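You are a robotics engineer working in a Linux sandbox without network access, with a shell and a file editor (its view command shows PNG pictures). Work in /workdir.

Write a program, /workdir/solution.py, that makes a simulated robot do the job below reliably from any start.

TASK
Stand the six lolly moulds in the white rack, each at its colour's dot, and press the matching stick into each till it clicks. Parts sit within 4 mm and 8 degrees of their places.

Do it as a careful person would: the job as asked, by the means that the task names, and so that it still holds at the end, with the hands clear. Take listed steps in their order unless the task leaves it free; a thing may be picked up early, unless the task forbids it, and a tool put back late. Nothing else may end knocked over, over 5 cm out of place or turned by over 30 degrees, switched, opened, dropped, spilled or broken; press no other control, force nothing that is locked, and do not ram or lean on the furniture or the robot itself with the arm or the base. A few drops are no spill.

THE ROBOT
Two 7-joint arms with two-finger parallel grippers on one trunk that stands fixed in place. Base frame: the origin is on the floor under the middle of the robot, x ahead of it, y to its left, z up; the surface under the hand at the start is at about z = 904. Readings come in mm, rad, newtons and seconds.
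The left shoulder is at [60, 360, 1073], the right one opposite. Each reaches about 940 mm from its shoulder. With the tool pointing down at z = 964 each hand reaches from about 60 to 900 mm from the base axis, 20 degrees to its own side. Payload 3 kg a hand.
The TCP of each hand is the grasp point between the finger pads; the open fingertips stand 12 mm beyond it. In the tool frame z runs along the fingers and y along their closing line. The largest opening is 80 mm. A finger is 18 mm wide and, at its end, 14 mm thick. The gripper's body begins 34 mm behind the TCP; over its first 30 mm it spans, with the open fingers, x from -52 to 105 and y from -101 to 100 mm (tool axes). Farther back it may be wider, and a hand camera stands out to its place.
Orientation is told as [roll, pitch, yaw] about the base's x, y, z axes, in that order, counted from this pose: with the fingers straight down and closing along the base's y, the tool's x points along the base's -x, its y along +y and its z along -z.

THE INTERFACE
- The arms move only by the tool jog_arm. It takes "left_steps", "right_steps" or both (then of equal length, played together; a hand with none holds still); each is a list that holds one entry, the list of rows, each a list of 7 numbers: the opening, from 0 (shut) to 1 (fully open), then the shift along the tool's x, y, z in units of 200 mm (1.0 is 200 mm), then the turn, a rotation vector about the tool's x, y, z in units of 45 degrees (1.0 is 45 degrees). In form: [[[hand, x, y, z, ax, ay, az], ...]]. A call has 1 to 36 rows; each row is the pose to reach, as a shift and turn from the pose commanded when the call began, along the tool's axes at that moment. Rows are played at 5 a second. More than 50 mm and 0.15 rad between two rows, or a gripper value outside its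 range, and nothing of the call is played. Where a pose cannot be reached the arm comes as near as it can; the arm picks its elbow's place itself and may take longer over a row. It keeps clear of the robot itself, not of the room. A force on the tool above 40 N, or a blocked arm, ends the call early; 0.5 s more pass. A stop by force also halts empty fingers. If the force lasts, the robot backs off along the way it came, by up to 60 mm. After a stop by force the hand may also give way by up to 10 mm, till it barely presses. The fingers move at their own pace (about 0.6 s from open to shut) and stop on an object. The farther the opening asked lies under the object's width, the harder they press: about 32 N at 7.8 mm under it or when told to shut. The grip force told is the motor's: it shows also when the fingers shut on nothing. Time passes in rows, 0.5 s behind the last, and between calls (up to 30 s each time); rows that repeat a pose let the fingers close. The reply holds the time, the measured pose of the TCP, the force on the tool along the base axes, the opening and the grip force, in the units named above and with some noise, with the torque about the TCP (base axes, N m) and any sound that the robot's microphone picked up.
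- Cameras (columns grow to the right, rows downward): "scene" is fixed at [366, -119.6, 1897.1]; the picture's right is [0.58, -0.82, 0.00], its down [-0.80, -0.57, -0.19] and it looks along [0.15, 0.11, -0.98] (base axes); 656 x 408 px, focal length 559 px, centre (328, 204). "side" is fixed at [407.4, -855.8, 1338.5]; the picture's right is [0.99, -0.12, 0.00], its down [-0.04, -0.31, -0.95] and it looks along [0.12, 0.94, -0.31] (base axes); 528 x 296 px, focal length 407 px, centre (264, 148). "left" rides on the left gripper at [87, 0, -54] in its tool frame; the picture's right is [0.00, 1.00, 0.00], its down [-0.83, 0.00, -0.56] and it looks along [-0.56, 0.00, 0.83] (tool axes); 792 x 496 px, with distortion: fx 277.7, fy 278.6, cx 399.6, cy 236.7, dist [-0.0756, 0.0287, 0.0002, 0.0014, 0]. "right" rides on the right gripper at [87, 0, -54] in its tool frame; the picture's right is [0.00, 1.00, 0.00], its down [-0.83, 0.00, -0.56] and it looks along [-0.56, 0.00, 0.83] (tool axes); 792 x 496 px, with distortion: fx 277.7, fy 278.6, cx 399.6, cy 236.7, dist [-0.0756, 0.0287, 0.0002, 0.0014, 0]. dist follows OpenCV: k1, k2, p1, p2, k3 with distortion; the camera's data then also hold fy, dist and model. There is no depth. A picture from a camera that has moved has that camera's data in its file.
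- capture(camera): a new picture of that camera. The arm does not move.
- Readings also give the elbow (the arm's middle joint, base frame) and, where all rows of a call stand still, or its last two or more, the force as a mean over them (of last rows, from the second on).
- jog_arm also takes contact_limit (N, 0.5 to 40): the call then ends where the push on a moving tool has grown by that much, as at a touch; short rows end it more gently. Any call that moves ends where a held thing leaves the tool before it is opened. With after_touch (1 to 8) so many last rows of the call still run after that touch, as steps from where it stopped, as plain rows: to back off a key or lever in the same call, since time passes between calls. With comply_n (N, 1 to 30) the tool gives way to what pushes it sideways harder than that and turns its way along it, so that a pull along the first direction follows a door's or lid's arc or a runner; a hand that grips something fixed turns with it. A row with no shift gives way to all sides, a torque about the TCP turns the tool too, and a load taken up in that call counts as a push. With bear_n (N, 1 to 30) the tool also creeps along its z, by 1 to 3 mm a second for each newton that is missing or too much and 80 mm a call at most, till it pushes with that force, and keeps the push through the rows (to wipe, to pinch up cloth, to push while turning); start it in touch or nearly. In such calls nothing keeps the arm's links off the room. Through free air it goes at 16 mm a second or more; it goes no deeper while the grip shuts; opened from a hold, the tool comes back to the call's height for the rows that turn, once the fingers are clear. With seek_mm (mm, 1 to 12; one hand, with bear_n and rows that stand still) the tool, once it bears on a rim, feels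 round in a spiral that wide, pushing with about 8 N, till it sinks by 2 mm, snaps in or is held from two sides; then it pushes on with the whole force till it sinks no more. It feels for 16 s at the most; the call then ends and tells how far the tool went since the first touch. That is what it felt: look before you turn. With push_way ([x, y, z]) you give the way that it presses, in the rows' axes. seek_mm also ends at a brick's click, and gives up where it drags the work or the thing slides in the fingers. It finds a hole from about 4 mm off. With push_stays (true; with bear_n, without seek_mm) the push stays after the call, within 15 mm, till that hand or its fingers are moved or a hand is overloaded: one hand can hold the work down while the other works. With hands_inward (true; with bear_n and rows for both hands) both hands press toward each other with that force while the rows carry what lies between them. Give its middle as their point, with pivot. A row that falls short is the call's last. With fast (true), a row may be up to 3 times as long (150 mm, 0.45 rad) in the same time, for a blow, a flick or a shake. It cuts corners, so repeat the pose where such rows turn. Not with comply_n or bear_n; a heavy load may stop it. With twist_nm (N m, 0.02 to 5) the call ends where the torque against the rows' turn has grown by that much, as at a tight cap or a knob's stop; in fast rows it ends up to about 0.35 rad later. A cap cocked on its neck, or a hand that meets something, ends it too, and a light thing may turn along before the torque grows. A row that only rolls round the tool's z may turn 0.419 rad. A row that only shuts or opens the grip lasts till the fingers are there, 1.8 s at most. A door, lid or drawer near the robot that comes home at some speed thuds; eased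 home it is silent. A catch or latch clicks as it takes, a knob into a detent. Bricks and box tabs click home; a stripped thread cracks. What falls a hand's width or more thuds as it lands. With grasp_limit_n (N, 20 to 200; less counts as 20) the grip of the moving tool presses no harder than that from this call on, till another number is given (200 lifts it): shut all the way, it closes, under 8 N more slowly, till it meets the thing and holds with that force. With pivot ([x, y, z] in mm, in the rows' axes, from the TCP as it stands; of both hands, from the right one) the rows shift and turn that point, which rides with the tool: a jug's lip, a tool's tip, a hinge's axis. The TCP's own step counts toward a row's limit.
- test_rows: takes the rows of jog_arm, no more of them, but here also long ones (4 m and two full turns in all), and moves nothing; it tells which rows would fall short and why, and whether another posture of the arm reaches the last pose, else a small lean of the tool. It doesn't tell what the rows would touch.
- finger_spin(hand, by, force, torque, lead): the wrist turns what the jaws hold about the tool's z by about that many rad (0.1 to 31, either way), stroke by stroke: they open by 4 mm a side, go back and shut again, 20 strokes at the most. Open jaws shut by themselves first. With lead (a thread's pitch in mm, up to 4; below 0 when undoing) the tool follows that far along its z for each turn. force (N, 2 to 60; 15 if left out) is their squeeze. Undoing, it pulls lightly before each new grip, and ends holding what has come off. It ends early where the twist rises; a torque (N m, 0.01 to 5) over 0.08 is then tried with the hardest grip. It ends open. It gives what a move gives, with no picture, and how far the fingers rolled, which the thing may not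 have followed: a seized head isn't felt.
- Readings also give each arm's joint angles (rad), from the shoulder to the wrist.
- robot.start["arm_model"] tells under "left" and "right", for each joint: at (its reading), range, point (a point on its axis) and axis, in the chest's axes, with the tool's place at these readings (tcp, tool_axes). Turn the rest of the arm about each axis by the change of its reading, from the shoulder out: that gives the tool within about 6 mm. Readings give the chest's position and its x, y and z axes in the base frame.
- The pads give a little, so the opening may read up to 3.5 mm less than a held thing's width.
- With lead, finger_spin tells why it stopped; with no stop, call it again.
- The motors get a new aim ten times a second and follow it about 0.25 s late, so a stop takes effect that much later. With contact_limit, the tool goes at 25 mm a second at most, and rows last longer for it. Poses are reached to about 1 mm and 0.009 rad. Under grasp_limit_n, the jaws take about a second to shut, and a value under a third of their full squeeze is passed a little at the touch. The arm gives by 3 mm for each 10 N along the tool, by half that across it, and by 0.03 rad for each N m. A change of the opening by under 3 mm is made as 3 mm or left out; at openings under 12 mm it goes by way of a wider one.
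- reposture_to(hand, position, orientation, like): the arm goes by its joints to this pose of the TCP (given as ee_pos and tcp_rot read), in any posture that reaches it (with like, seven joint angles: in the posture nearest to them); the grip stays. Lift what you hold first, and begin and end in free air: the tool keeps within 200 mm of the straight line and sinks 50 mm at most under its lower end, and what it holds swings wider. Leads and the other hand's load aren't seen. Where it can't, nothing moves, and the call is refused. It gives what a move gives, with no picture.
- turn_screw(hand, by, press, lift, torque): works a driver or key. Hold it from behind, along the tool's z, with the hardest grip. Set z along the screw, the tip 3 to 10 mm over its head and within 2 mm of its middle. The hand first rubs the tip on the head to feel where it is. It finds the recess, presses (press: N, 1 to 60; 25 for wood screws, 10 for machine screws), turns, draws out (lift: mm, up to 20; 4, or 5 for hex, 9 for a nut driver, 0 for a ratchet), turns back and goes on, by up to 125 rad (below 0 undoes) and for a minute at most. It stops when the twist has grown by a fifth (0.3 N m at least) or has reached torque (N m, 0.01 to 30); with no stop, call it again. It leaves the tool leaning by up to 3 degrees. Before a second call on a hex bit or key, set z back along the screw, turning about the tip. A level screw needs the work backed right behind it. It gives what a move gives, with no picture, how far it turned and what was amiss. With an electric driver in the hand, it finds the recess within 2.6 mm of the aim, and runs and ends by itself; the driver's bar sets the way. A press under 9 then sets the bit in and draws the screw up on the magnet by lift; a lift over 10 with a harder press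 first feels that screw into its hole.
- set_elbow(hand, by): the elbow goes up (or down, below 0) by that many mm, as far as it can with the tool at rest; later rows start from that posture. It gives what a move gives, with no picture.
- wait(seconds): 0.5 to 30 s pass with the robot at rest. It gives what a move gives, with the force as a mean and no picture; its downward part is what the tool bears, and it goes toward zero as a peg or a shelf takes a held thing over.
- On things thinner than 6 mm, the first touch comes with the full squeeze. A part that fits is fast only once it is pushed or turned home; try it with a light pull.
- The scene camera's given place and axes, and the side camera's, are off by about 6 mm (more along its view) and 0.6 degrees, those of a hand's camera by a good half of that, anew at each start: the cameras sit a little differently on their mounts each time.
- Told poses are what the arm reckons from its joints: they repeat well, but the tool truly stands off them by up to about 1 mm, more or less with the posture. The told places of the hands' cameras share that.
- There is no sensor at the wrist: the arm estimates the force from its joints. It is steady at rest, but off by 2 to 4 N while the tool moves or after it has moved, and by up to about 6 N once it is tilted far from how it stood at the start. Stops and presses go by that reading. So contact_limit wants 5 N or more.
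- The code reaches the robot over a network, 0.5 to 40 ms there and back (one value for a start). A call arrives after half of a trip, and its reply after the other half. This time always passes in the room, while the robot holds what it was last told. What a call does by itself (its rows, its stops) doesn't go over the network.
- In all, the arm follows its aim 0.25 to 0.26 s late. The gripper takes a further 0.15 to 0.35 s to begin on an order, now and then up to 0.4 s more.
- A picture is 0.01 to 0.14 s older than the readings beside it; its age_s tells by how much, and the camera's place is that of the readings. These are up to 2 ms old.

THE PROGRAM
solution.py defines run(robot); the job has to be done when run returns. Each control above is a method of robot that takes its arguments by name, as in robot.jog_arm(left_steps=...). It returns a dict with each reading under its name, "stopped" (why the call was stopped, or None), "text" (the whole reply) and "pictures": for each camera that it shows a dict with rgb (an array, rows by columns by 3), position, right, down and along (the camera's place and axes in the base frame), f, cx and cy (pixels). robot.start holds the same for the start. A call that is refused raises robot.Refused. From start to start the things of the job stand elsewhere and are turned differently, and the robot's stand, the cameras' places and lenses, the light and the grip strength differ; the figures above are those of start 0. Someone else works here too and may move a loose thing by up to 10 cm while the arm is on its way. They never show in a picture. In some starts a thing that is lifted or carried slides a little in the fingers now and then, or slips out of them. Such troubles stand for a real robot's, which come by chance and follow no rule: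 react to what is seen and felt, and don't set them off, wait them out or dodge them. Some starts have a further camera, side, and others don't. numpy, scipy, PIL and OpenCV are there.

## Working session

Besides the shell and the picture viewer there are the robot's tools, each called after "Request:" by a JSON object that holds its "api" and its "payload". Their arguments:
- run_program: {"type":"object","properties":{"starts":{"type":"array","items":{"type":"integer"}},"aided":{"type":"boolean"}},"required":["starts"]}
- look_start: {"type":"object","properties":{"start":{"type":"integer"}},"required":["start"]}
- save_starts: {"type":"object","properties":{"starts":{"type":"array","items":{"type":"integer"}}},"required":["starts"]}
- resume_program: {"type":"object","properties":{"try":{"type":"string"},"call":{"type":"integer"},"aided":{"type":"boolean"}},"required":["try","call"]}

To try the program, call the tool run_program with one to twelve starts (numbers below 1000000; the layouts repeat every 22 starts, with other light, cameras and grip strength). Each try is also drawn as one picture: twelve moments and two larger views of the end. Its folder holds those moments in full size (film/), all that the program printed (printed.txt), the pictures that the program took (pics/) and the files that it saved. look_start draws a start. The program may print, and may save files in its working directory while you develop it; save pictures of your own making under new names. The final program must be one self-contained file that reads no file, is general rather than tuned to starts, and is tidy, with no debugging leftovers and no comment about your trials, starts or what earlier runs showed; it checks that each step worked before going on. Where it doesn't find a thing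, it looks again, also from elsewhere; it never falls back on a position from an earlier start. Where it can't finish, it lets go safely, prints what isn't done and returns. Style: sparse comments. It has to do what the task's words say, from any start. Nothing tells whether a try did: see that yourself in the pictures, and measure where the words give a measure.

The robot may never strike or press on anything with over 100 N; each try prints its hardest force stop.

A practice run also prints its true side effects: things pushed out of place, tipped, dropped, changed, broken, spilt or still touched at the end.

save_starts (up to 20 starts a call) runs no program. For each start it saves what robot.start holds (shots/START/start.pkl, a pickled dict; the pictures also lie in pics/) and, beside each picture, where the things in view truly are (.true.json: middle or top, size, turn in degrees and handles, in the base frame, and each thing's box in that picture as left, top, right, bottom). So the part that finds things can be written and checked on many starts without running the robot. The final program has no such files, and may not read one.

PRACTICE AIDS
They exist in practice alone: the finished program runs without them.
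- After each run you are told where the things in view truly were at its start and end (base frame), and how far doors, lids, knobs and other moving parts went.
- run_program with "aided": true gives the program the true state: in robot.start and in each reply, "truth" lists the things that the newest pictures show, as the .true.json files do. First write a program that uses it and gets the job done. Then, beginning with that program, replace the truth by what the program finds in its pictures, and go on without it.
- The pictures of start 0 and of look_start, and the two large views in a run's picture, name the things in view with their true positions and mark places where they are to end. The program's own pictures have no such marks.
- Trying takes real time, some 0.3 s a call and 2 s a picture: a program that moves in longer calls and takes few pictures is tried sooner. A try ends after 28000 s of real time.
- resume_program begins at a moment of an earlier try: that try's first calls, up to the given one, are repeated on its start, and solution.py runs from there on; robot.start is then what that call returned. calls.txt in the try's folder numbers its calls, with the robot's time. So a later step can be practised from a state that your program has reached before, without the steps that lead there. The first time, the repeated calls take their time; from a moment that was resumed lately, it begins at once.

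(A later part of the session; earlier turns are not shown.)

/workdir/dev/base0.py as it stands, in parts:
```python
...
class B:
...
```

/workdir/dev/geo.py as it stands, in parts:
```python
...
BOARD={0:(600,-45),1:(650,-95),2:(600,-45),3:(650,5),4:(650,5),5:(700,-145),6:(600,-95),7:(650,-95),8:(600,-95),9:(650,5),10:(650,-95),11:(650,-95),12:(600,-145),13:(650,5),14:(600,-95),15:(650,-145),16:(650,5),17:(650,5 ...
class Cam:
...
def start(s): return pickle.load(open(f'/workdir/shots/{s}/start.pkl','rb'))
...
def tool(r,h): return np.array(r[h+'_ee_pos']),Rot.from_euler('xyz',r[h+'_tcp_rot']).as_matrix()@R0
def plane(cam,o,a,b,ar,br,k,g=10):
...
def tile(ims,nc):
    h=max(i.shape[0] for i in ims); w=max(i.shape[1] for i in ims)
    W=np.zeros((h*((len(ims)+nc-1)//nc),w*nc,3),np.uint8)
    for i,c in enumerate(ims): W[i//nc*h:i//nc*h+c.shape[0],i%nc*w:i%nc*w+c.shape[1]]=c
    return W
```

```bash
cd /workdir; ls dev runs; cat > /tmp/t.py <<'E'
import pickle,numpy as np
from scipy.spatial.transform import Rotation as Rot
am,log=pickle.load(open('runs/007_start5/log.pkl','rb'))
R0=np.diag([-1.,1,-1])
def fk(m,q):
    R=np.eye(3);t=np.zeros(3);P=[];A=[]
    for p,a,d in zip(np.array(m['point']),np.array(m['axis']),q-np.array(m['at'])):
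        a=a/np.linalg.norm(a);P.append(R@p+t);A.append(R@a)
        r=Rot.from_rotvec(a*d).as_matrix(); t=R@(p-r@p)+t; R=R@r
    x=R@m['tcp']+t; T=R@np.array(m['tool_axes']).T
    P=np.array(P);A=np.array(A)
    return x+[0,0,1073],T,np.r_[np.cross(A,x-P).T/1000,A.T]
def follow(m,q,p1,R1,n=60,W=np.ones(7)):
    p0,Ra,_=fk(m,q); w=Rot.from_matrix(R1@Ra.T).as_rotvec()
    for k in list(range(1,n+1))+[n]*3:
        p,R,J=fk(m,q); e=np.r_[(p0+(p1-p0)*k/n-p)/1000,Rot.from_matrix(Rot.from_rotvec(w*k/n).as_matrix()@Ra@R.T).as_rotvec()]
        q=q+W*(J.T@np.linalg.solve((J*W)@J.T+1e-5*np.eye(6),e))
    return q
prev=None
np.set_printoptions(linewidth=200,suppress=True,precision=2)
for h,tag,r in log:
    q=np.array(r[h+'_joint angles']); p=np.array(r[h+'_ee_pos']); R=Rot.from_euler('xyz',r[h+'_tcp_rot']).as_matrix()@R0
    x,T,J=fk(am[h],q)
    if tag!='init':
        qp=follow(am[h],prev,p,R); nv=np.linalg.svd(J)[2][-1]; nv*=np.sign(nv[0]-nv[2])
        print(h[0],tag,'fk',round(np.linalg.norm(x-p),1),q,'null err %.2f'%((q-qp)@nv),'n',nv, 'dt %.1f'%(r['time']-t))
    prev=q; t=r['time']
E
python3 /tmp/t.py
```

```text
dev:
base0.py
cal0.py
crop.py
geo.py
mc.py
mont.py

runs:
003_start13
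004_start13
005_start10
006_start10
007_start5
r jog fk 0.7 [ 0.14 -0.78  0.11  2.73  0.39  1.05  0.28] null err 0.00 n [ 0.6   0.04 -0.53  0.04 -0.44 -0.16  0.36] dt 1.1
r jog fk 0.7 [ 0.46 -0.31  0.03  2.33  0.87  1.04 -0.07] null err 0.01 n [ 0.72  0.   -0.64  0.02 -0.19 -0.15  0.12] dt 1.5
r jog fk 0.4 [ 0.21 -0.67  0.34  2.52  0.12  1.35  0.74] null err 0.01 n [ 0.66  0.14 -0.54  0.01 -0.35 -0.05  0.35] dt 2.2
r jog fk 0.5 [ 0.58 -0.09  0.22  1.9   0.3   1.74 -0.66] null err -0.00 n [ 0.72  0.01 -0.69  0.   -0.05 -0.02  0.05] dt 3.3
r jog fk 0.8 [ 0.4  -0.21  0.04  2.09  0.05  1.43 -0.97] null err -0.01 n [ 0.73  0.01 -0.67  0.   -0.13 -0.01  0.12] dt 1.5
r jog fk 0.6 [ 0.38 -0.36  0.58  2.34 -0.37  0.7  -0.04] null err 0.00 n [ 0.63  0.16 -0.57 -0.03 -0.4   0.09  0.28] dt 1.9
r jog fk 0.7 [ 0.79 -0.77 -0.15  2.69  0.58  1.1  -0.64] null err -0.01 n [ 0.63 -0.08 -0.52  0.05 -0.4  -0.23  0.33] dt 2.3
r still fk 0.4 [ 0.78 -0.77 -0.15  2.69  0.58  1.09 -0.63] null err -0.00 n [ 0.63 -0.08 -0.52  0.05 -0.4  -0.23  0.33] dt 1.7
r jog fk 0.6 [ 0.65  0.07  0.33  1.69 -0.34  1.8   0.22] null err -0.02 n [ 0.69 -0.02 -0.72  0.    0.04 -0.01 -0.03] dt 2.5
r jog fk 0.7 [ 0.67 -0.95 -0.01  2.67 -0.09  1.26 -0.24] null err 0.00 n [ 0.63 -0.   -0.46 -0.01 -0.45  0.04  0.43] dt 1.5
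r jog fk 0.5 [ 0.35 -0.63  0.71  2.62  0.3   0.21  0.96] null err -0.01 n [ 0.27  0.13 -0.33  0.04 -0.72 -0.06  0.53] dt 2.5
r jog fk 0.1 [-0.29 -0.9   1.27  2.21  0.11  0.88  1.61] null err 0.04 n [ 0.2   0.5  -0.04  0.01 -0.68 -0.05  0.49] dt 1.7
r jog fk 0.9 [ 0.34 -0.76  0.26  2.48  0.3   1.31  0.52] null err 0.02 n [ 0.67  0.12 -0.49  0.03 -0.39 -0.13  0.37] dt 2.1
r jog fk 1.4 [ 0.73 -0.29 -0.22  2.29  0.69  1.   -1.09] null err -0.01 n [ 0.71 -0.05 -0.64  0.02 -0.21 -0.12  0.14] dt 2.7
r jog fk 0.4 [ 0.36  0.03 -0.11  1.8   0.22  2.05  1.15] null err -0.03 n [ 0.7   0.   -0.71 -0.    0.01  0.   -0.02] dt 4.4
r still fk 0.7 [ 0.36  0.03 -0.11  1.8   0.22  2.05  1.15] null err -0.00 n [ 0.7   0.   -0.71 -0.    0.01  0.   -0.02] dt 1.7
r jog fk 0.9 [0.59 0.13 0.14 1.63 0.34 1.5  1.24] null err -0.03 n [ 0.67 -0.01 -0.73 -0.01  0.09  0.03 -0.06] dt 1.9
r jog fk 0.7 [ 0.61 -0.17  0.17  2.17  0.27  0.98  0.89] null err -0.01 n [ 0.71  0.02 -0.68  0.01 -0.15 -0.03  0.11] dt 1.3
r jog fk 0.9 [ 0.56 -0.98  0.43  2.84 -0.26  0.9   1.21] null err 0.04 n [ 0.47  0.19 -0.44 -0.03 -0.58  0.11  0.44] dt 1.7
r jog fk 0.4 [ 0.22  0.06  0.34  1.68 -0.03  1.94  1.48] null err -0.01 n [ 0.69 -0.02 -0.72  0.    0.03 -0.   -0.03] dt 2.5
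r jog fk 0.8 [ 0.29 -0.01  0.37  2.    0.29  1.12 -0.26] null err 0.01 n [ 0.71  0.   -0.71  0.   -0.01 -0.    0.01] dt 3.5
r jog fk 0.3 [ 0.61  0.48  0.4   1.27 -0.24  2.09  1.13] null err -0.01 n [ 0.54 -0.11 -0.77  0.02  0.24 -0.06 -0.21] dt 2.6
r jog fk 0.2 [ 0.29 -0.29  0.19  2.09 -0.05  1.77  0.86] null err -0.01 n [ 0.74  0.04 -0.64 -0.   -0.12  0.01  0.16] dt 1.7
r still fk 0.3 [ 0.29 -0.28  0.19  2.08 -0.06  1.77  0.86] null err 0.00 n [ 0.74  0.04 -0.65 -0.   -0.12  0.01  0.16] dt 1.7
r jog fk 0.5 [ 0.53 -0.14  0.4   2.08  0.2   1.48  0.64] null err -0.01 n [ 0.72  0.04 -0.68  0.   -0.09 -0.02  0.08] dt 1.7
r jog fk 0.5 [ 0.38 -0.43  0.23  2.29  0.1   1.27  0.57] null err -0.00 n [ 0.71  0.07 -0.61  0.01 -0.27 -0.03  0.24] dt 1.7
r rep fk 0.5 [ 0.89 -0.42 -0.2   2.29 -0.09  1.26  0.73] null err 0.71 n [ 0.71 -0.06 -0.61 -0.01 -0.27  0.02  0.23] dt 1.5
r still fk 0.6 [ 0.89 -0.42 -0.21  2.29 -0.09  1.26  0.73] null err -0.00 n [ 0.71 -0.06 -0.61 -0.01 -0.27  0.02  0.23] dt 1.7
r jog fk 0.7 [ 0.88 -0.39 -0.2   2.4  -0.08  1.13  0.72] null err -0.01 n [ 0.69 -0.05 -0.63 -0.   -0.27  0.02  0.23] dt 1.1
r jog fk 0.7 [ 0.87 -0.42 -0.19  2.29 -0.08  1.26  0.72] null err -0.01 n [ 0.71 -0.05 -0.61 -0.   -0.27  0.02  0.23] dt 1.1
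r rep fk 1.0 [ 1.19 -0.08 -0.43  2.08 -0.04  1.14 -0.73] null err 0.15 n [ 0.71 -0.03 -0.69 -0.   -0.06  0.    0.05] dt 2.7
r rep fk 0.3 [ 0.4  -0.64 -0.08  2.51  0.26  1.2   1.75] null err -0.29 n [ 0.67 -0.04 -0.55  0.02 -0.37 -0.1   0.32] dt 4.0
r jog fk 0.4 [ 0.53 -1.16 -0.47  2.49 -0.44  1.76  0.24] null err -0.00 n [ 0.66 -0.3  -0.26 -0.05 -0.32  0.27  0.48] dt 3.2
l jog fk 1.0 [ 0.73 -0.44 -0.04  2.54  0.94  0.25  0.43] null err -0.03 n [ 0.59 -0.03 -0.55  0.07 -0.46 -0.19  0.32] dt 2.5
l jog fk 0.6 [ 0.41  0.27  0.56  1.54 -0.03  1.86  1.84] null err -0.02 n [ 0.62 -0.1  -0.75  0.    0.16 -0.   -0.15] dt 3.0
l jog fk 0.6 [ 0.41  0.05  0.71  1.8  -0.28  1.61  0.54] null err 0.03 n [ 0.69 -0.03 -0.72  0.    0.04 -0.01 -0.03] dt 3.0
l jog fk 0.8 [0.26 0.02 0.5  1.8  0.22 1.3  1.73] null err 0.02 n [ 0.7  -0.01 -0.71 -0.    0.02  0.   -0.01] dt 3.3
l jog fk 0.6 [ 0.44 -0.54  0.27  2.44  0.41  1.04  0.19] null err -0.00 n [ 0.67  0.09 -0.56  0.03 -0.37 -0.13  0.28] dt 2.7
l jog fk 0.8 [ 0.39 -0.02  0.04  1.81  0.56  1.66  0.03] null err 0.00 n [ 0.71  0.   -0.7   0.   -0.01 -0.01  0.01] dt 1.5
l jog fk 0.5 [ 0.41 -0.15  0.53  2.17 -0.14  1.3   1.73] null err -0.00 n [ 0.72  0.06 -0.68 -0.   -0.11  0.02  0.1 ] dt 2.7
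l still fk 0.2 [ 0.41 -0.15  0.52  2.17 -0.14  1.3   1.72] null err -0.00 n [ 0.72  0.06 -0.68 -0.   -0.11  0.02  0.1 ] dt 1.7
l jog fk 0.5 [ 0.43  0.23  0.28  1.62  0.79  1.83 -0.01] null err -0.01 n [ 0.64 -0.04 -0.74 -0.02  0.13  0.1  -0.08] dt 3.5
l jog fk 0.8 [ 0.29 -0.43  0.31  2.29  0.13  1.27  0.54] null err 0.00 n [ 0.7   0.09 -0.6   0.01 -0.28 -0.04  0.24] dt 2.7
l jog fk 0.5 [ 0.08 -1.02 -0.26  2.52 -0.22  1.63 -0.07] null err 0.00 n [ 0.69 -0.15 -0.39 -0.03 -0.35  0.13  0.46] dt 2.9
```

```bash
cd /workdir; cat > /tmp/t.py <<'E'
import sys; sys.path.insert(0,'dev')
from geo import *
sh=pickle.load(open('runs/004_start13/shots.pkl','rb'))
corr=np.array([-3.25,0,1.8,.0046,.0007,-.0102])
M=np.array([[0,1,0],[-.828,0,-.561],[-.561,0,.828]]).T
def toolcam(p,corr):
    q=dict(p); q['position']=[87,0,-54]; q['right'],q['down'],q['along']=M.T; return Cam(q,corr)
# told mount
r=start(13); p,R=tool(r,'right'); c=r['pictures']['right']
print(R.T@(c['position']-p),np.round(R.T@np.c_[c['right'],c['down'],c['along']],4))
ims=[]
for i in (0,1):
    cam=toolcam(sh[i][2],corr)
    for s in (1,):
        ims.append(plane(cam,np.array([0,s*41.5,0]),np.array([1,0,0]),np.array([0,0,1]),(-20,20),(-20,20),12,5))
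        ims.append(plane(cam,np.array([8.7,0,0]),np.array([0,s,0]),np.array([0,0,1]),(30,70),(-20,20),12,5))
cam=toolcam(sh[17][2],corr)
ims.append(plane(cam,np.array([8.7,0,0]),np.array([0,1,0]),np.array([0,0,1]),(-20,20),(-20,20),12,5))
cam=toolcam(sh[18][2],corr)
ims.append(plane(cam,np.array([8.7,0,0]),np.array([0,1,0]),np.array([0,0,1]),(-20,20),(-20,20),12,5))
cv2.imwrite('v/a.png',tile([cv2.LUT(i,(255*(np.arange(256)/255)**.6).astype(np.uint8)) for i in ims],3))
E
python3 /tmp/t.py
```

```text
[ 86.2  -0.4 -53.8] [[-7.000e-04 -8.263e-01 -5.632e-01]
 [ 1.000e+00 -1.300e-03  8.000e-04]
 [-1.300e-03 -5.632e-01  8.263e-01]]
```

View /workdir/v/a.png

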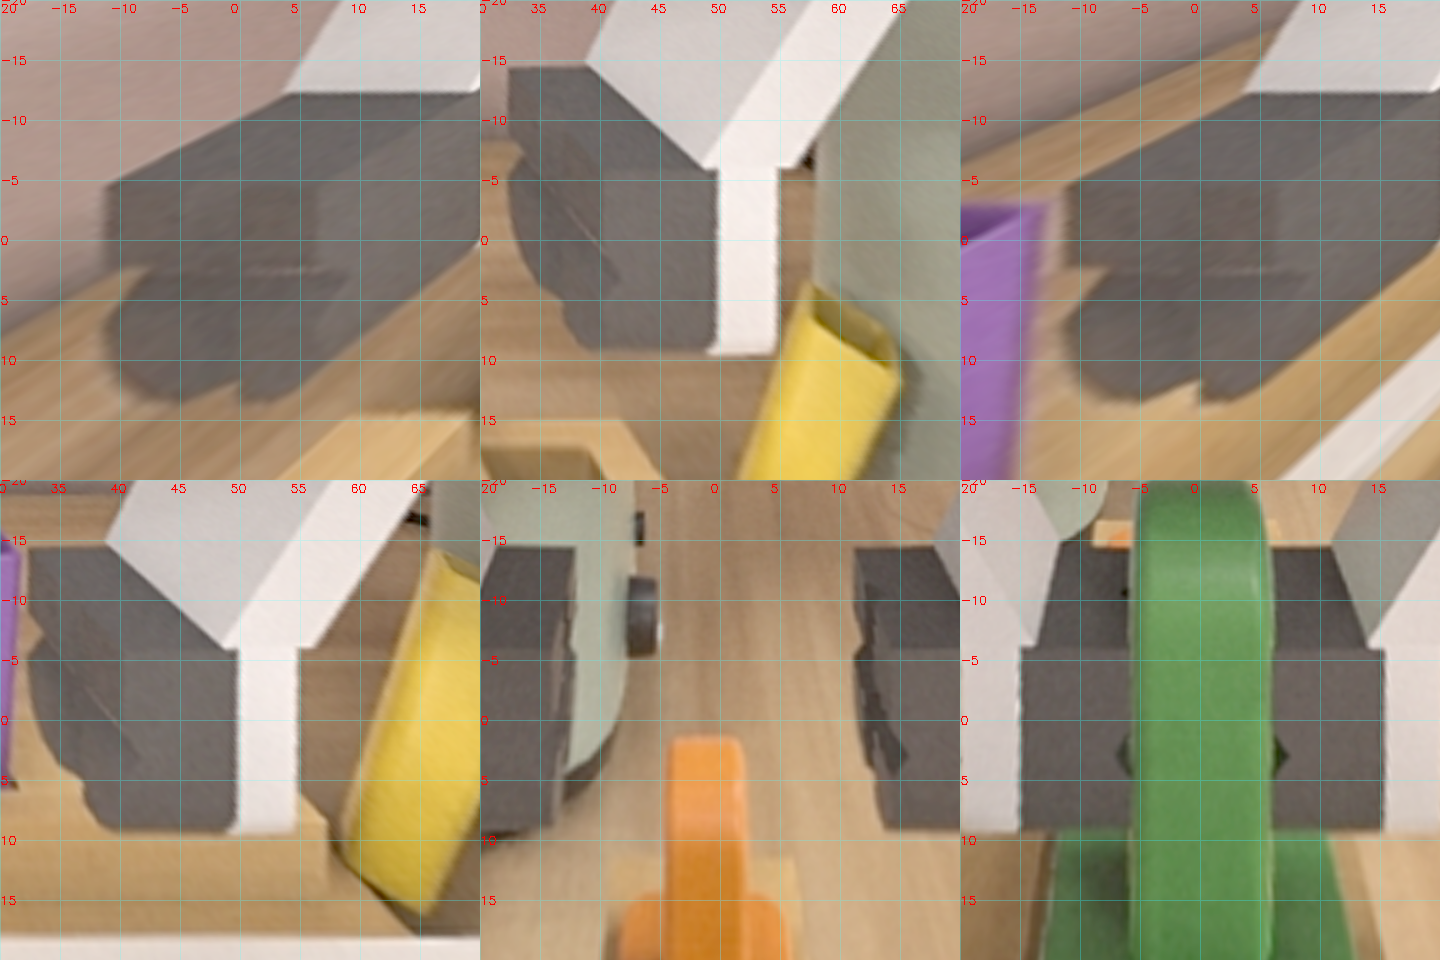

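```bash
cd /workdir; mkdir -p src; cat > src/a_core.py <<'E'
"""Stand six lolly moulds in their rack and press the matching stick into each."""
import itertools

import cv2
import numpy as np
from scipy import ndimage
from scipy.optimize import least_squares, linear_sum_assignment
from scipy.spatial.transform import Rotation

HANDS = ('left', 'right')
COLOURS = ('red', 'orange', 'yellow', 'green', 'blue', 'purple')
EX, EY, EZ = np.eye(3)
TOOL_DOWN = np.diag([-1.0, 1.0, -1.0])


# ---------------------------------------------------------------- poses (4 x 4, mm)

def norm(v):
    return np.linalg.norm(v, axis=-1)


def unit(v):
    v = np.asarray(v, float)
    return v / np.maximum(norm(v), 1e-9)[..., None]


def turn(rotvec):
    rotvec = np.asarray(rotvec, float)
    return Rotation.from_rotvec(rotvec.reshape(-1, 3)).as_matrix().reshape(rotvec.shape[:-1] + (3, 3))


def rotvec(R):
    return Rotation.from_matrix(R.reshape(-1, 3, 3)).as_rotvec().reshape(R.shape[:-2] + (3,))


def pose(p=(0, 0, 0), R=np.eye(3)):
    p, R = np.asarray(p, float), np.asarray(R, float)
    T = np.zeros(np.broadcast_shapes(p.shape[:-1], R.shape[:-2]) + (4, 4))
    T[..., :3, :3], T[..., :3, 3], T[..., 3, 3] = R, p, 1
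    return T


def inv(T):
    R = np.swapaxes(T[..., :3, :3], -1, -2)
    return pose(-(R @ T[..., :3, 3:])[..., 0], R)


def apply(T, points):
    return np.asarray(points, float) @ np.swapaxes(T[..., :3, :3], -1, -2) + (
        T[..., None, :3, 3] if np.ndim(points) > 1 else T[..., :3, 3])


def shifted(T, offset):
    return pose(T[..., :3, 3] + offset, T[..., :3, :3])


def small(x):
    return pose(x[..., :3], turn(x[..., 3:]))


def apart(A, B):
    """Distance (mm) and angle (rad) between poses."""
    D = inv(A) @ B
    return norm(D[..., :3, 3]), norm(rotvec(D[..., :3, :3]))


def blend(A, B, s):
    """Poses at the fractions s of the straight way from A to B."""
    s = np.asarray(s, float)[..., None]
    w = rotvec(B[..., :3, :3] @ np.swapaxes(A[..., :3, :3], -1, -2))
    return pose(A[..., :3, 3] * (1 - s) + B[..., :3, 3] * s, turn(w * s) @ A[..., :3, :3])


def frame(z, x):
    """Axes with the given z and with x as near as possible to the given one."""
    z = unit(z)
    y = unit(np.cross(z, x))
    return np.stack([np.cross(y, z), y, np.broadcast_to(z, y.shape)], -1)


def about(axis, degrees):
    return turn(np.radians(degrees)[..., None] * np.asarray(axis, float))
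E
cat > src/c_view.py <<'E'


# ---------------------------------------------------------------- pictures

CAMERA_MOUNT = pose((86.6, 0, -54.1), frame((-0.5615, 0, 0.8275), EY))


class View:
    """A picture with its camera; `error` is that camera's measured offset on its mount."""

    def __init__(self, name, picture, errors):
        self.name, self.rgb, self.errors = name, np.asarray(picture['rgb']), errors
        self.told = pose(picture['position'], frame(picture['along'], picture['right']))
        self.focal = np.array([picture['f'], picture.get('fy', picture['f'])])
        self.centre = np.array([picture['cx'], picture['cy']])
        self.dist = np.asarray(picture.get('dist', np.zeros(5)), float)
        self.size = np.array(self.rgb.shape[1::-1])
        self.tool = self.told @ inv(CAMERA_MOUNT)

    @property
    def pose(self):
        return self.told @ small(self.errors[self.name]) if self.name in self.errors else self.told

    def distort(self, n):
        k1, k2, p1, p2, k3 = self.dist
        x, y = n[..., 0], n[..., 1]
        r = np.minimum(x * x + y * y, 4.0)
        g = 1 + r * (k1 + r * (k2 + r * k3))
        return np.stack([x * g + 2 * p1 * x * y + p2 * (r + 2 * x * x),
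                         y * g + 2 * p2 * x * y + p1 * (r + 2 * y * y)], -1)

    def pixels(self, local):
        depth = np.maximum(local[..., 2:], 1.0)
        return self.distort(np.clip(local[..., :2] / depth, -9, 9)) * self.focal + self.centre

    def local(self, points):
        T = self.pose
        return (np.asarray(points, float) - T[:3, 3]) @ T[:3, :3]

    def project(self, points):
        return self.pixels(self.local(points))

    def rays(self, pixels):
        """Directions in the camera's frame, with depth 1."""
        n = goal = (np.asarray(pixels, float) - self.centre) / self.focal
        for _ in range(8):
            n = n + goal - self.distort(n)
        return np.concatenate([n, np.ones_like(n[..., :1])], -1)

    def inside(self, pixels, border=0):
        return ((pixels >= border) & (pixels <= self.size - 1 - border)).all(-1)


def sample(image, pixels):
    flat = np.asarray(pixels, np.float32).reshape(-1, 2)
    padded = np.pad(flat, ((0, -len(flat) % 512), (0, 0))).reshape(-1, 512, 2)
    values = cv2.remap(image, padded, None, cv2.INTER_LINEAR)
    return values.reshape((-1,) + image.shape[2:])[:len(flat)].reshape(pixels.shape[:-1] + image.shape[2:])


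def grid(*axes):
    return np.stack(np.meshgrid(*axes, indexing='ij'), -1)


# ---------------------------------------------------------------- the rack

def rack_dots():
    return np.array([[DOT_X, y, RACK_TOP] for y in SLOT_Y])


def dot_candidates(view, height):
    """Round coloured spots on white in the plane at this height."""
    step = 1.5
    points = grid(np.arange(250, 1000, step), np.arange(-600, 600, step), [height])[:, :, 0]
    flat = sample(view.rgb, view.project(points)).astype(np.float32)
    white = np.log(flat.min(-1) + 12)
    tint = np.log(flat.max(-1) + 12) - white
    radius = norm(grid(*[np.arange(-8, 9) * step] * 2))
    disc, ring = (radius < 5.5), (radius > 8.5) & (radius < 10.6)
    mean = lambda image, k: cv2.filter2D(image, -1, (k / k.sum()).astype(np.float32))
    spread = np.sqrt(np.maximum(mean(white ** 2, ring) - mean(white, ring) ** 2, 0))
    score = np.minimum(mean(tint, disc) - mean(tint, ring), mean(white, ring) - mean(white, disc)) - spread
    score[mean(tint, ring) > 0.55] = 0
    peaks = (score == ndimage.maximum_filter(score, 9)) & (score > 0.12)
    order = np.argsort(-score[peaks])[:40]
    return points[peaks][order]


def find_rack(views, counter):
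    """Rough pose of the rack's foot, from the row of dots in any of the pictures."""
    best, best_score = None, 0
    for view in views:
        spots = dot_candidates(view, counter + BOARD_THICKNESS + RACK_TOP)
        for a, b in itertools.combinations(spots, 2):
            if abs(norm(b - a) - PITCH) > 5:
                continue
            for first in range(5):
                row = a + np.outer(np.arange(6) - first, b - a)
                gaps = norm(row[:, None] - spots)
                seen = gaps.min(1) < 7
                score = seen.sum() - gaps.min(1)[seen].mean() / 10 + 0.5 * (view.name in HANDS)
                if seen.all() and score > best_score:
                    best, best_score = (view, spots[gaps.argmin(1)]), score
    if best is None:
        return None
    view, row = best
    across = unit(np.cross(row[-1] - row[0], EZ))
    bars = (row[1:] + row[:-1]) / 2
    sides = [sample(view.rgb, view.project(bars + s * 28 * across)).min(-1).mean() for s in (1, -1)]
    across *= 1 if sides[0] > sides[1] else -1
    return pose(row.mean(0) - DOT_X * across - RACK_TOP * EZ, frame(EZ, across))


def measure_dots(view, rack, reach=6.0):
    """The middle pixel, colour and surrounding white of each dot that is in clear view."""
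    step, found = 0.4, {}
    span = np.arange(-10 - reach, 10 + reach, step)
    for k, dot in enumerate(rack_dots()):
        points = apply(rack, (dot + grid(span, span, [0])[:, :, 0]).reshape(-1, 3)).reshape(len(span), -1, 3)
        pixels = view.project(points)
        middle = len(span) // 2
        sight = view.pose[:3, 3] - points[middle, middle]
        if not view.inside(pixels[middle, middle], 12) or unit(sight)[2] < 0.35:
            continue
        patch = sample(view.rgb, pixels).astype(np.float32)
        low = patch.min(-1)
        near = norm(grid(span, span)) < 7 + reach / 2
        level = (np.percentile(low[near], 12) + np.percentile(low[near], 92)) / 2
        labels, count = ndimage.label(ndimage.binary_opening(low < level, iterations=5))
        for label in range(1, count + 1):
            blob = labels == label
            spots = points[blob]
            axes = 4 * np.sqrt(np.linalg.eigvalsh(np.cov(spots[:, :2].T)))
            centre = spots.mean(0)
            if axes[0] < 13 or axes[1] > 17.5 or norm(centre - points[middle, middle]) > reach + 2:
                continue
            radius = norm(points - centre)
            colour = np.median(patch[radius < 4.5], 0)
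            white = np.median(patch[(radius > 9.3) & (radius < 10.5)], 0)
            if np.ptp(np.log((colour + 8) / (white + 8))) > 0.3:
                # Brightness is sharper than colour in a picture, so the grey value sets the middle.
                grey = patch @ np.float32([0.3, 0.59, 0.11])
                inner, outer = np.median(grey[radius < 4.5]), np.median(grey[(radius > 9.3) & (radius < 10.5)])
                if outer - inner > 35:
                    weight = np.clip((outer - grey) / (outer - inner), 0.2, 0.8) - 0.2
                    weight *= radius < 9.8
                    centre = (points * weight[..., None]).sum((0, 1)) / weight.sum()
                found[k] = (view.project(centre), colour, white)
    return found
E
cat > src/b_shapes.py <<'E'


# ---------------------------------------------------------------- shapes

# The rack's frame: origin under its middle, y along the row of slots, x away from the dots.
PITCH, RACK_TOP, DOT_X, SEAT = 54.0, 52.0, -23.0, 7.0
SLOT_Y = (np.arange(6) - 2.5) * PITCH
BOARD_THICKNESS = 10.0
E
cat > dev/build.sh <<'E'
#!/bin/bash
cd /workdir; cat src/[a-y]_*.py > dev/lib.py
E
chmod +x dev/build.sh; dev/build.sh; cat > /tmp/t.py <<'E'
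import sys,time; sys.path.insert(0,'dev')
from lib import *
from geo import start,BOARD
for s in range(26):
    d=start(s); t=time.time(); out=[]
    for n,p in d['pictures'].items():
        v=View(n,p,{})
        T=find_rack([v],904)
        if T is not None:
            m=measure_dots(v,T)
            out.append((n,np.round(T[:2,3]-BOARD[s%22]).astype(int).tolist(),round(float(np.degrees(np.arctan2(T[1,0],T[0,0]))),1),len(m)))
    print(s,out,round(time.time()-t,1))
E
python3 /tmp/t.py
```

```text
0 [('scene', [14, 2], -0.9, 1), ('left', [8, -10], 0.0, 5)] 0.7
1 [('scene', [14, 1], -0.3, 3), ('right', [6, 2], 0.3, 1), ('left', [0, -2], -0.3, 3)] 0.7
2 [('scene', [9, 0], -0.0, 1), ('right', [3, -4], -0.0, 3), ('left', [-2, 5], -0.0, 3)] 0.7
3 [('scene', [4, -1], -0.6, 4), ('right', [7, 4], 0.0, 5), ('left', [4, -6], -0.6, 3)] 0.7
4 [('scene', [7, -2], 0.3, 1), ('right', [6, -6], -0.3, 0), ('left', [8, 0], 0.3, 0), ('side', [-1, -11], -0.3, 0)] 0.7
5 [('scene', [10, -8], 0.0, 5), ('right', [6, 8], -0.3, 6), ('left', [5, 3], 0.6, 0)] 0.7
6 [('scene', [4, 11], -0.3, 6), ('right', [1, -3], 0.3, 3)] 0.7
7 [('scene', [4, -1], 0.0, 0), ('right', [-1, -3], -0.3, 3), ('left', [1, -5], -0.0, 5)] 0.7
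8 [('right', [-4, -4], 0.3, 1), ('left', [2, 4], -0.0, 4)] 0.7
9 [('scene', [3, 11], -0.3, 1), ('right', [4, 0], -0.0, 1), ('left', [3, 0], -0.6, 4)] 0.7
10 [('scene', [7, 4], 0.0, 2), ('right', [4, -2], 0.6, 4), ('left', [10, -1], 0.3, 4)] 0.7
11 [('scene', [6, 5], 0.3, 6), ('right', [0, -2], 0.0, 5), ('left', [4, 2], -0.0, 3)] 0.7
12 [('scene', [-2, 2], -0.0, 1), ('right', [0, -3], 0.6, 2), ('left', [6, -2], 0.3, 5)] 0.7
13 [('scene', [8, -2], -0.0, 2), ('left', [10, -6], 0.0, 4)] 0.7
14 [('scene', [16, -6], -0.3, 2), ('right', [0, 4], -0.0, 3)] 0.7
15 [('scene', [5, 6], -0.3, 2), ('right', [2, 1], -0.0, 3), ('left', [4, -3], -0.0, 4)] 0.7
16 [('scene', [12, 3], 0.0, 1), ('right', [-2, -7], 0.7, 1), ('left', [4, -4], -0.0, 4)] 0.7
17 [('scene', [4, -7], 0.3, 1), ('right', [6, 1], -0.6, 5), ('left', [2, -1], -0.0, 3)] 0.7
18 [('scene', [8, 5], 0.0, 0), ('right', [-6, -1], 0.6, 4), ('left', [11, -2], 0.3, 4)] 0.7
19 [('scene', [-7, -10], -0.0, 1), ('right', [9, 1], 0.3, 3), ('left', [0, 0], -0.0, 0)] 0.7
20 [('scene', [4, 2], 0.0, 1), ('right', [1, 2], -0.3, 3), ('left', [2, -2], -0.3, 2)] 0.7
21 [('scene', [8, -2], -0.0, 1), ('right', [0, 0], -0.0, 5), ('left', [6, -1], -0.3, 5)] 0.7
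22 [('scene', [10, -7], -0.0, 2), ('left', [6, -3], -0.6, 4)] 0.7
23 [('scene', [10, 10], -0.6, 3), ('right', [4, 8], 0.0, 4), ('left', [2, 4], -0.0, 4)] 0.7
24 [('right', [8, -2], -0.0, 5), ('left', [4, 1], -0.3, 2)] 0.7
25 [('scene', [2, -4], -0.3, 3), ('right', [4, 5], -0.0, 5), ('left', [2, -3], 0.3, 4)] 0.7
```

```bash
cd /workdir; ls; ls dev src runs; cat dev/build.sh; cat src/a_core.py src/b_shapes.py src/c_view.py
```

```text
dev
pics
runs
shots
solution.py
src
start0
v
dev:
base0.py
build.sh
cal0.py
crop.py
geo.py
lib.py
mc.py
mont.py

runs:
003_start13
004_start13
005_start10
006_start10
007_start5

src:
a_core.py
b_shapes.py
c_view.py
#!/bin/bash
cd /workdir; cat src/[a-y]_*.py > dev/lib.py
"""Stand six lolly moulds in their rack and press the matching stick into each."""
import itertools

import cv2
import numpy as np
from scipy import ndimage
from scipy.optimize import least_squares, linear_sum_assignment
from scipy.spatial.transform import Rotation

HANDS = ('left', 'right')
COLOURS = ('red', 'orange', 'yellow', 'green', 'blue', 'purple')
EX, EY, EZ = np.eye(3)
TOOL_DOWN = np.diag([-1.0, 1.0, -1.0])


# ---------------------------------------------------------------- poses (4 x 4, mm)

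def norm(v):
    return np.linalg.norm(v, axis=-1)


def unit(v):
    v = np.asarray(v, float)
    return v / np.maximum(norm(v), 1e-9)[..., None]


def turn(rotvec):
    rotvec = np.asarray(rotvec, float)
    return Rotation.from_rotvec(rotvec.reshape(-1, 3)).as_matrix().reshape(rotvec.shape[:-1] + (3, 3))


def rotvec(R):
    return Rotation.from_matrix(R.reshape(-1, 3, 3)).as_rotvec().reshape(R.shape[:-2] + (3,))


def pose(p=(0, 0, 0), R=np.eye(3)):
    p, R = np.asarray(p, float), np.asarray(R, float)
    T = np.zeros(np.broadcast_shapes(p.shape[:-1], R.shape[:-2]) + (4, 4))
    T[..., :3, :3], T[..., :3, 3], T[..., 3, 3] = R, p, 1
    return T


def inv(T):
    R = np.swapaxes(T[..., :3, :3], -1, -2)
    return pose(-(R @ T[..., :3, 3:])[..., 0], R)


def apply(T, points):
    return np.asarray(points, float) @ np.swapaxes(T[..., :3, :3], -1, -2) + (
        T[..., None, :3, 3] if np.ndim(points) > 1 else T[..., :3, 3])


def shifted(T, offset):
    return pose(T[..., :3, 3] + offset, T[..., :3, :3])


def small(x):
    return pose(x[..., :3], turn(x[..., 3:]))


def apart(A, B):
    """Distance (mm) and angle (rad) between poses."""
    D = inv(A) @ B
    return norm(D[..., :3, 3]), norm(rotvec(D[..., :3, :3]))


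def blend(A, B, s):
    """Poses at the fractions s of the straight way from A to B."""
    s = np.asarray(s, float)[..., None]
    w = rotvec(B[..., :3, :3] @ np.swapaxes(A[..., :3, :3], -1, -2))
    return pose(A[..., :3, 3] * (1 - s) + B[..., :3, 3] * s, turn(w * s) @ A[..., :3, :3])


def frame(z, x):
    """Axes with the given z and with x as near as possible to the given one."""
    z = unit(z)
    y = unit(np.cross(z, x))
    return np.stack([np.cross(y, z), y, np.broadcast_to(z, y.shape)], -1)


def about(axis, degrees):
    return turn(np.radians(degrees)[..., None] * np.asarray(axis, float))


# ---------------------------------------------------------------- shapes

# The rack's frame: origin under its middle, y along the row of slots, x away from the dots.
PITCH, RACK_TOP, DOT_X, SEAT = 54.0, 52.0, -23.0, 7.0
SLOT_Y = (np.arange(6) - 2.5) * PITCH
BOARD_THICKNESS = 10.0


# ---------------------------------------------------------------- pictures

CAMERA_MOUNT = pose((86.6, 0, -54.1), frame((-0.5615, 0, 0.8275), EY))


class View:
    """A picture with its camera; `error` is that camera's measured offset on its mount."""

    def __init__(self, name, picture, errors):
        self.name, self.rgb, self.errors = name, np.asarray(picture['rgb']), errors
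        self.told = pose(picture['position'], frame(picture['along'], picture['right']))
        self.focal = np.array([picture['f'], picture.get('fy', picture['f'])])
        self.centre = np.array([picture['cx'], picture['cy']])
        self.dist = np.asarray(picture.get('dist', np.zeros(5)), float)
        self.size = np.array(self.rgb.shape[1::-1])
        self.tool = self.told @ inv(CAMERA_MOUNT)

    @property
    def pose(self):
        return self.told @ small(self.errors[self.name]) if self.name in self.errors else self.told

    def distort(self, n):
        k1, k2, p1, p2, k3 = self.dist
        x, y = n[..., 0], n[..., 1]
        r = np.minimum(x * x + y * y, 4.0)
        g = 1 + r * (k1 + r * (k2 + r * k3))
        return np.stack([x * g + 2 * p1 * x * y + p2 * (r + 2 * x * x),
                         y * g + 2 * p2 * x * y + p1 * (r + 2 * y * y)], -1)

    def pixels(self, local):
        depth = np.maximum(local[..., 2:], 1.0)
        return self.distort(np.clip(local[..., :2] / depth, -9, 9)) * self.focal + self.centre

    def local(self, points):
        T = self.pose
        return (np.asarray(points, float) - T[:3, 3]) @ T[:3, :3]

    def project(self, points):
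        return self.pixels(self.local(points))

    def rays(self, pixels):
        """Directions in the camera's frame, with depth 1."""
        n = goal = (np.asarray(pixels, float) - self.centre) / self.focal
        for _ in range(8):
            n = n + goal - self.distort(n)
        return np.concatenate([n, np.ones_like(n[..., :1])], -1)

    def inside(self, pixels, border=0):
        return ((pixels >= border) & (pixels <= self.size - 1 - border)).all(-1)


def sample(image, pixels):
    flat = np.asarray(pixels, np.float32).reshape(-1, 2)
    padded = np.pad(flat, ((0, -len(flat) % 512), (0, 0))).reshape(-1, 512, 2)
    values = cv2.remap(image, padded, None, cv2.INTER_LINEAR)
    return values.reshape((-1,) + image.shape[2:])[:len(flat)].reshape(pixels.shape[:-1] + image.shape[2:])


def grid(*axes):
    return np.stack(np.meshgrid(*axes, indexing='ij'), -1)


# ---------------------------------------------------------------- the rack

def rack_dots():
    return np.array([[DOT_X, y, RACK_TOP] for y in SLOT_Y])


def dot_candidates(view, height):
    """Round coloured spots on white in the plane at this height."""
    step = 1.5
    points = grid(np.arange(250, 1000, step), np.arange(-600, 600, step), [height])[:, :, 0]
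    flat = sample(view.rgb, view.project(points)).astype(np.float32)
    white = np.log(flat.min(-1) + 12)
    tint = np.log(flat.max(-1) + 12) - white
    radius = norm(grid(*[np.arange(-8, 9) * step] * 2))
    disc, ring = (radius < 5.5), (radius > 8.5) & (radius < 10.6)
    mean = lambda image, k: cv2.filter2D(image, -1, (k / k.sum()).astype(np.float32))
    spread = np.sqrt(np.maximum(mean(white ** 2, ring) - mean(white, ring) ** 2, 0))
    score = np.minimum(mean(tint, disc) - mean(tint, ring), mean(white, ring) - mean(white, disc)) - spread
    score[mean(tint, ring) > 0.55] = 0
    peaks = (score == ndimage.maximum_filter(score, 9)) & (score > 0.12)
    order = np.argsort(-score[peaks])[:40]
    return points[peaks][order]


def find_rack(views, counter):
    """Rough pose of the rack's foot, from the row of dots in any of the pictures."""
    best, best_score = None, 0
    for view in views:
        spots = dot_candidates(view, counter + BOARD_THICKNESS + RACK_TOP)
        for a, b in itertools.combinations(spots, 2):
            if abs(norm(b - a) - PITCH) > 5:
                continue
            for first in range(5):
                row = a + np.outer(np.arange(6) - first, b - a)
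                gaps = norm(row[:, None] - spots)
                seen = gaps.min(1) < 7
                score = seen.sum() - gaps.min(1)[seen].mean() / 10 + 0.5 * (view.name in HANDS)
                if seen.all() and score > best_score:
                    best, best_score = (view, spots[gaps.argmin(1)]), score
    if best is None:
        return None
    view, row = best
    across = unit(np.cross(row[-1] - row[0], EZ))
    bars = (row[1:] + row[:-1]) / 2
    sides = [sample(view.rgb, view.project(bars + s * 28 * across)).min(-1).mean() for s in (1, -1)]
    across *= 1 if sides[0] > sides[1] else -1
    return pose(row.mean(0) - DOT_X * across - RACK_TOP * EZ, frame(EZ, across))


def measure_dots(view, rack, reach=6.0):
    """The middle pixel, colour and surrounding white of each dot that is in clear view."""
    step, found = 0.4, {}
    span = np.arange(-10 - reach, 10 + reach, step)
    for k, dot in enumerate(rack_dots()):
        points = apply(rack, (dot + grid(span, span, [0])[:, :, 0]).reshape(-1, 3)).reshape(len(span), -1, 3)
        pixels = view.project(points)
        middle = len(span) // 2
        sight = view.pose[:3, 3] - points[middle, middle]
        if not view.inside(pixels[middle, middle], 12) or unit(sight)[2] < 0.35:
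            continue
        patch = sample(view.rgb, pixels).astype(np.float32)
        low = patch.min(-1)
        near = norm(grid(span, span)) < 7 + reach / 2
        level = (np.percentile(low[near], 12) + np.percentile(low[near], 92)) / 2
        labels, count = ndimage.label(ndimage.binary_opening(low < level, iterations=5))
        for label in range(1, count + 1):
            blob = labels == label
            spots = points[blob]
            axes = 4 * np.sqrt(np.linalg.eigvalsh(np.cov(spots[:, :2].T)))
            centre = spots.mean(0)
            if axes[0] < 13 or axes[1] > 17.5 or norm(centre - points[middle, middle]) > reach + 2:
                continue
            radius = norm(points - centre)
            colour = np.median(patch[radius < 4.5], 0)
            white = np.median(patch[(radius > 9.3) & (radius < 10.5)], 0)
            if np.ptp(np.log((colour + 8) / (white + 8))) > 0.3:
                # Brightness is sharper than colour in a picture, so the grey value sets the middle.
                grey = patch @ np.float32([0.3, 0.59, 0.11])
                inner, outer = np.median(grey[radius < 4.5]), np.median(grey[(radius > 9.3) & (radius < 10.5)])
                if outer - inner > 35:
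                    weight = np.clip((outer - grey) / (outer - inner), 0.2, 0.8) - 0.2
                    weight *= radius < 9.8
                    centre = (points * weight[..., None]).sum((0, 1)) / weight.sum()
                found[k] = (view.project(centre), colour, white)
    return found
```

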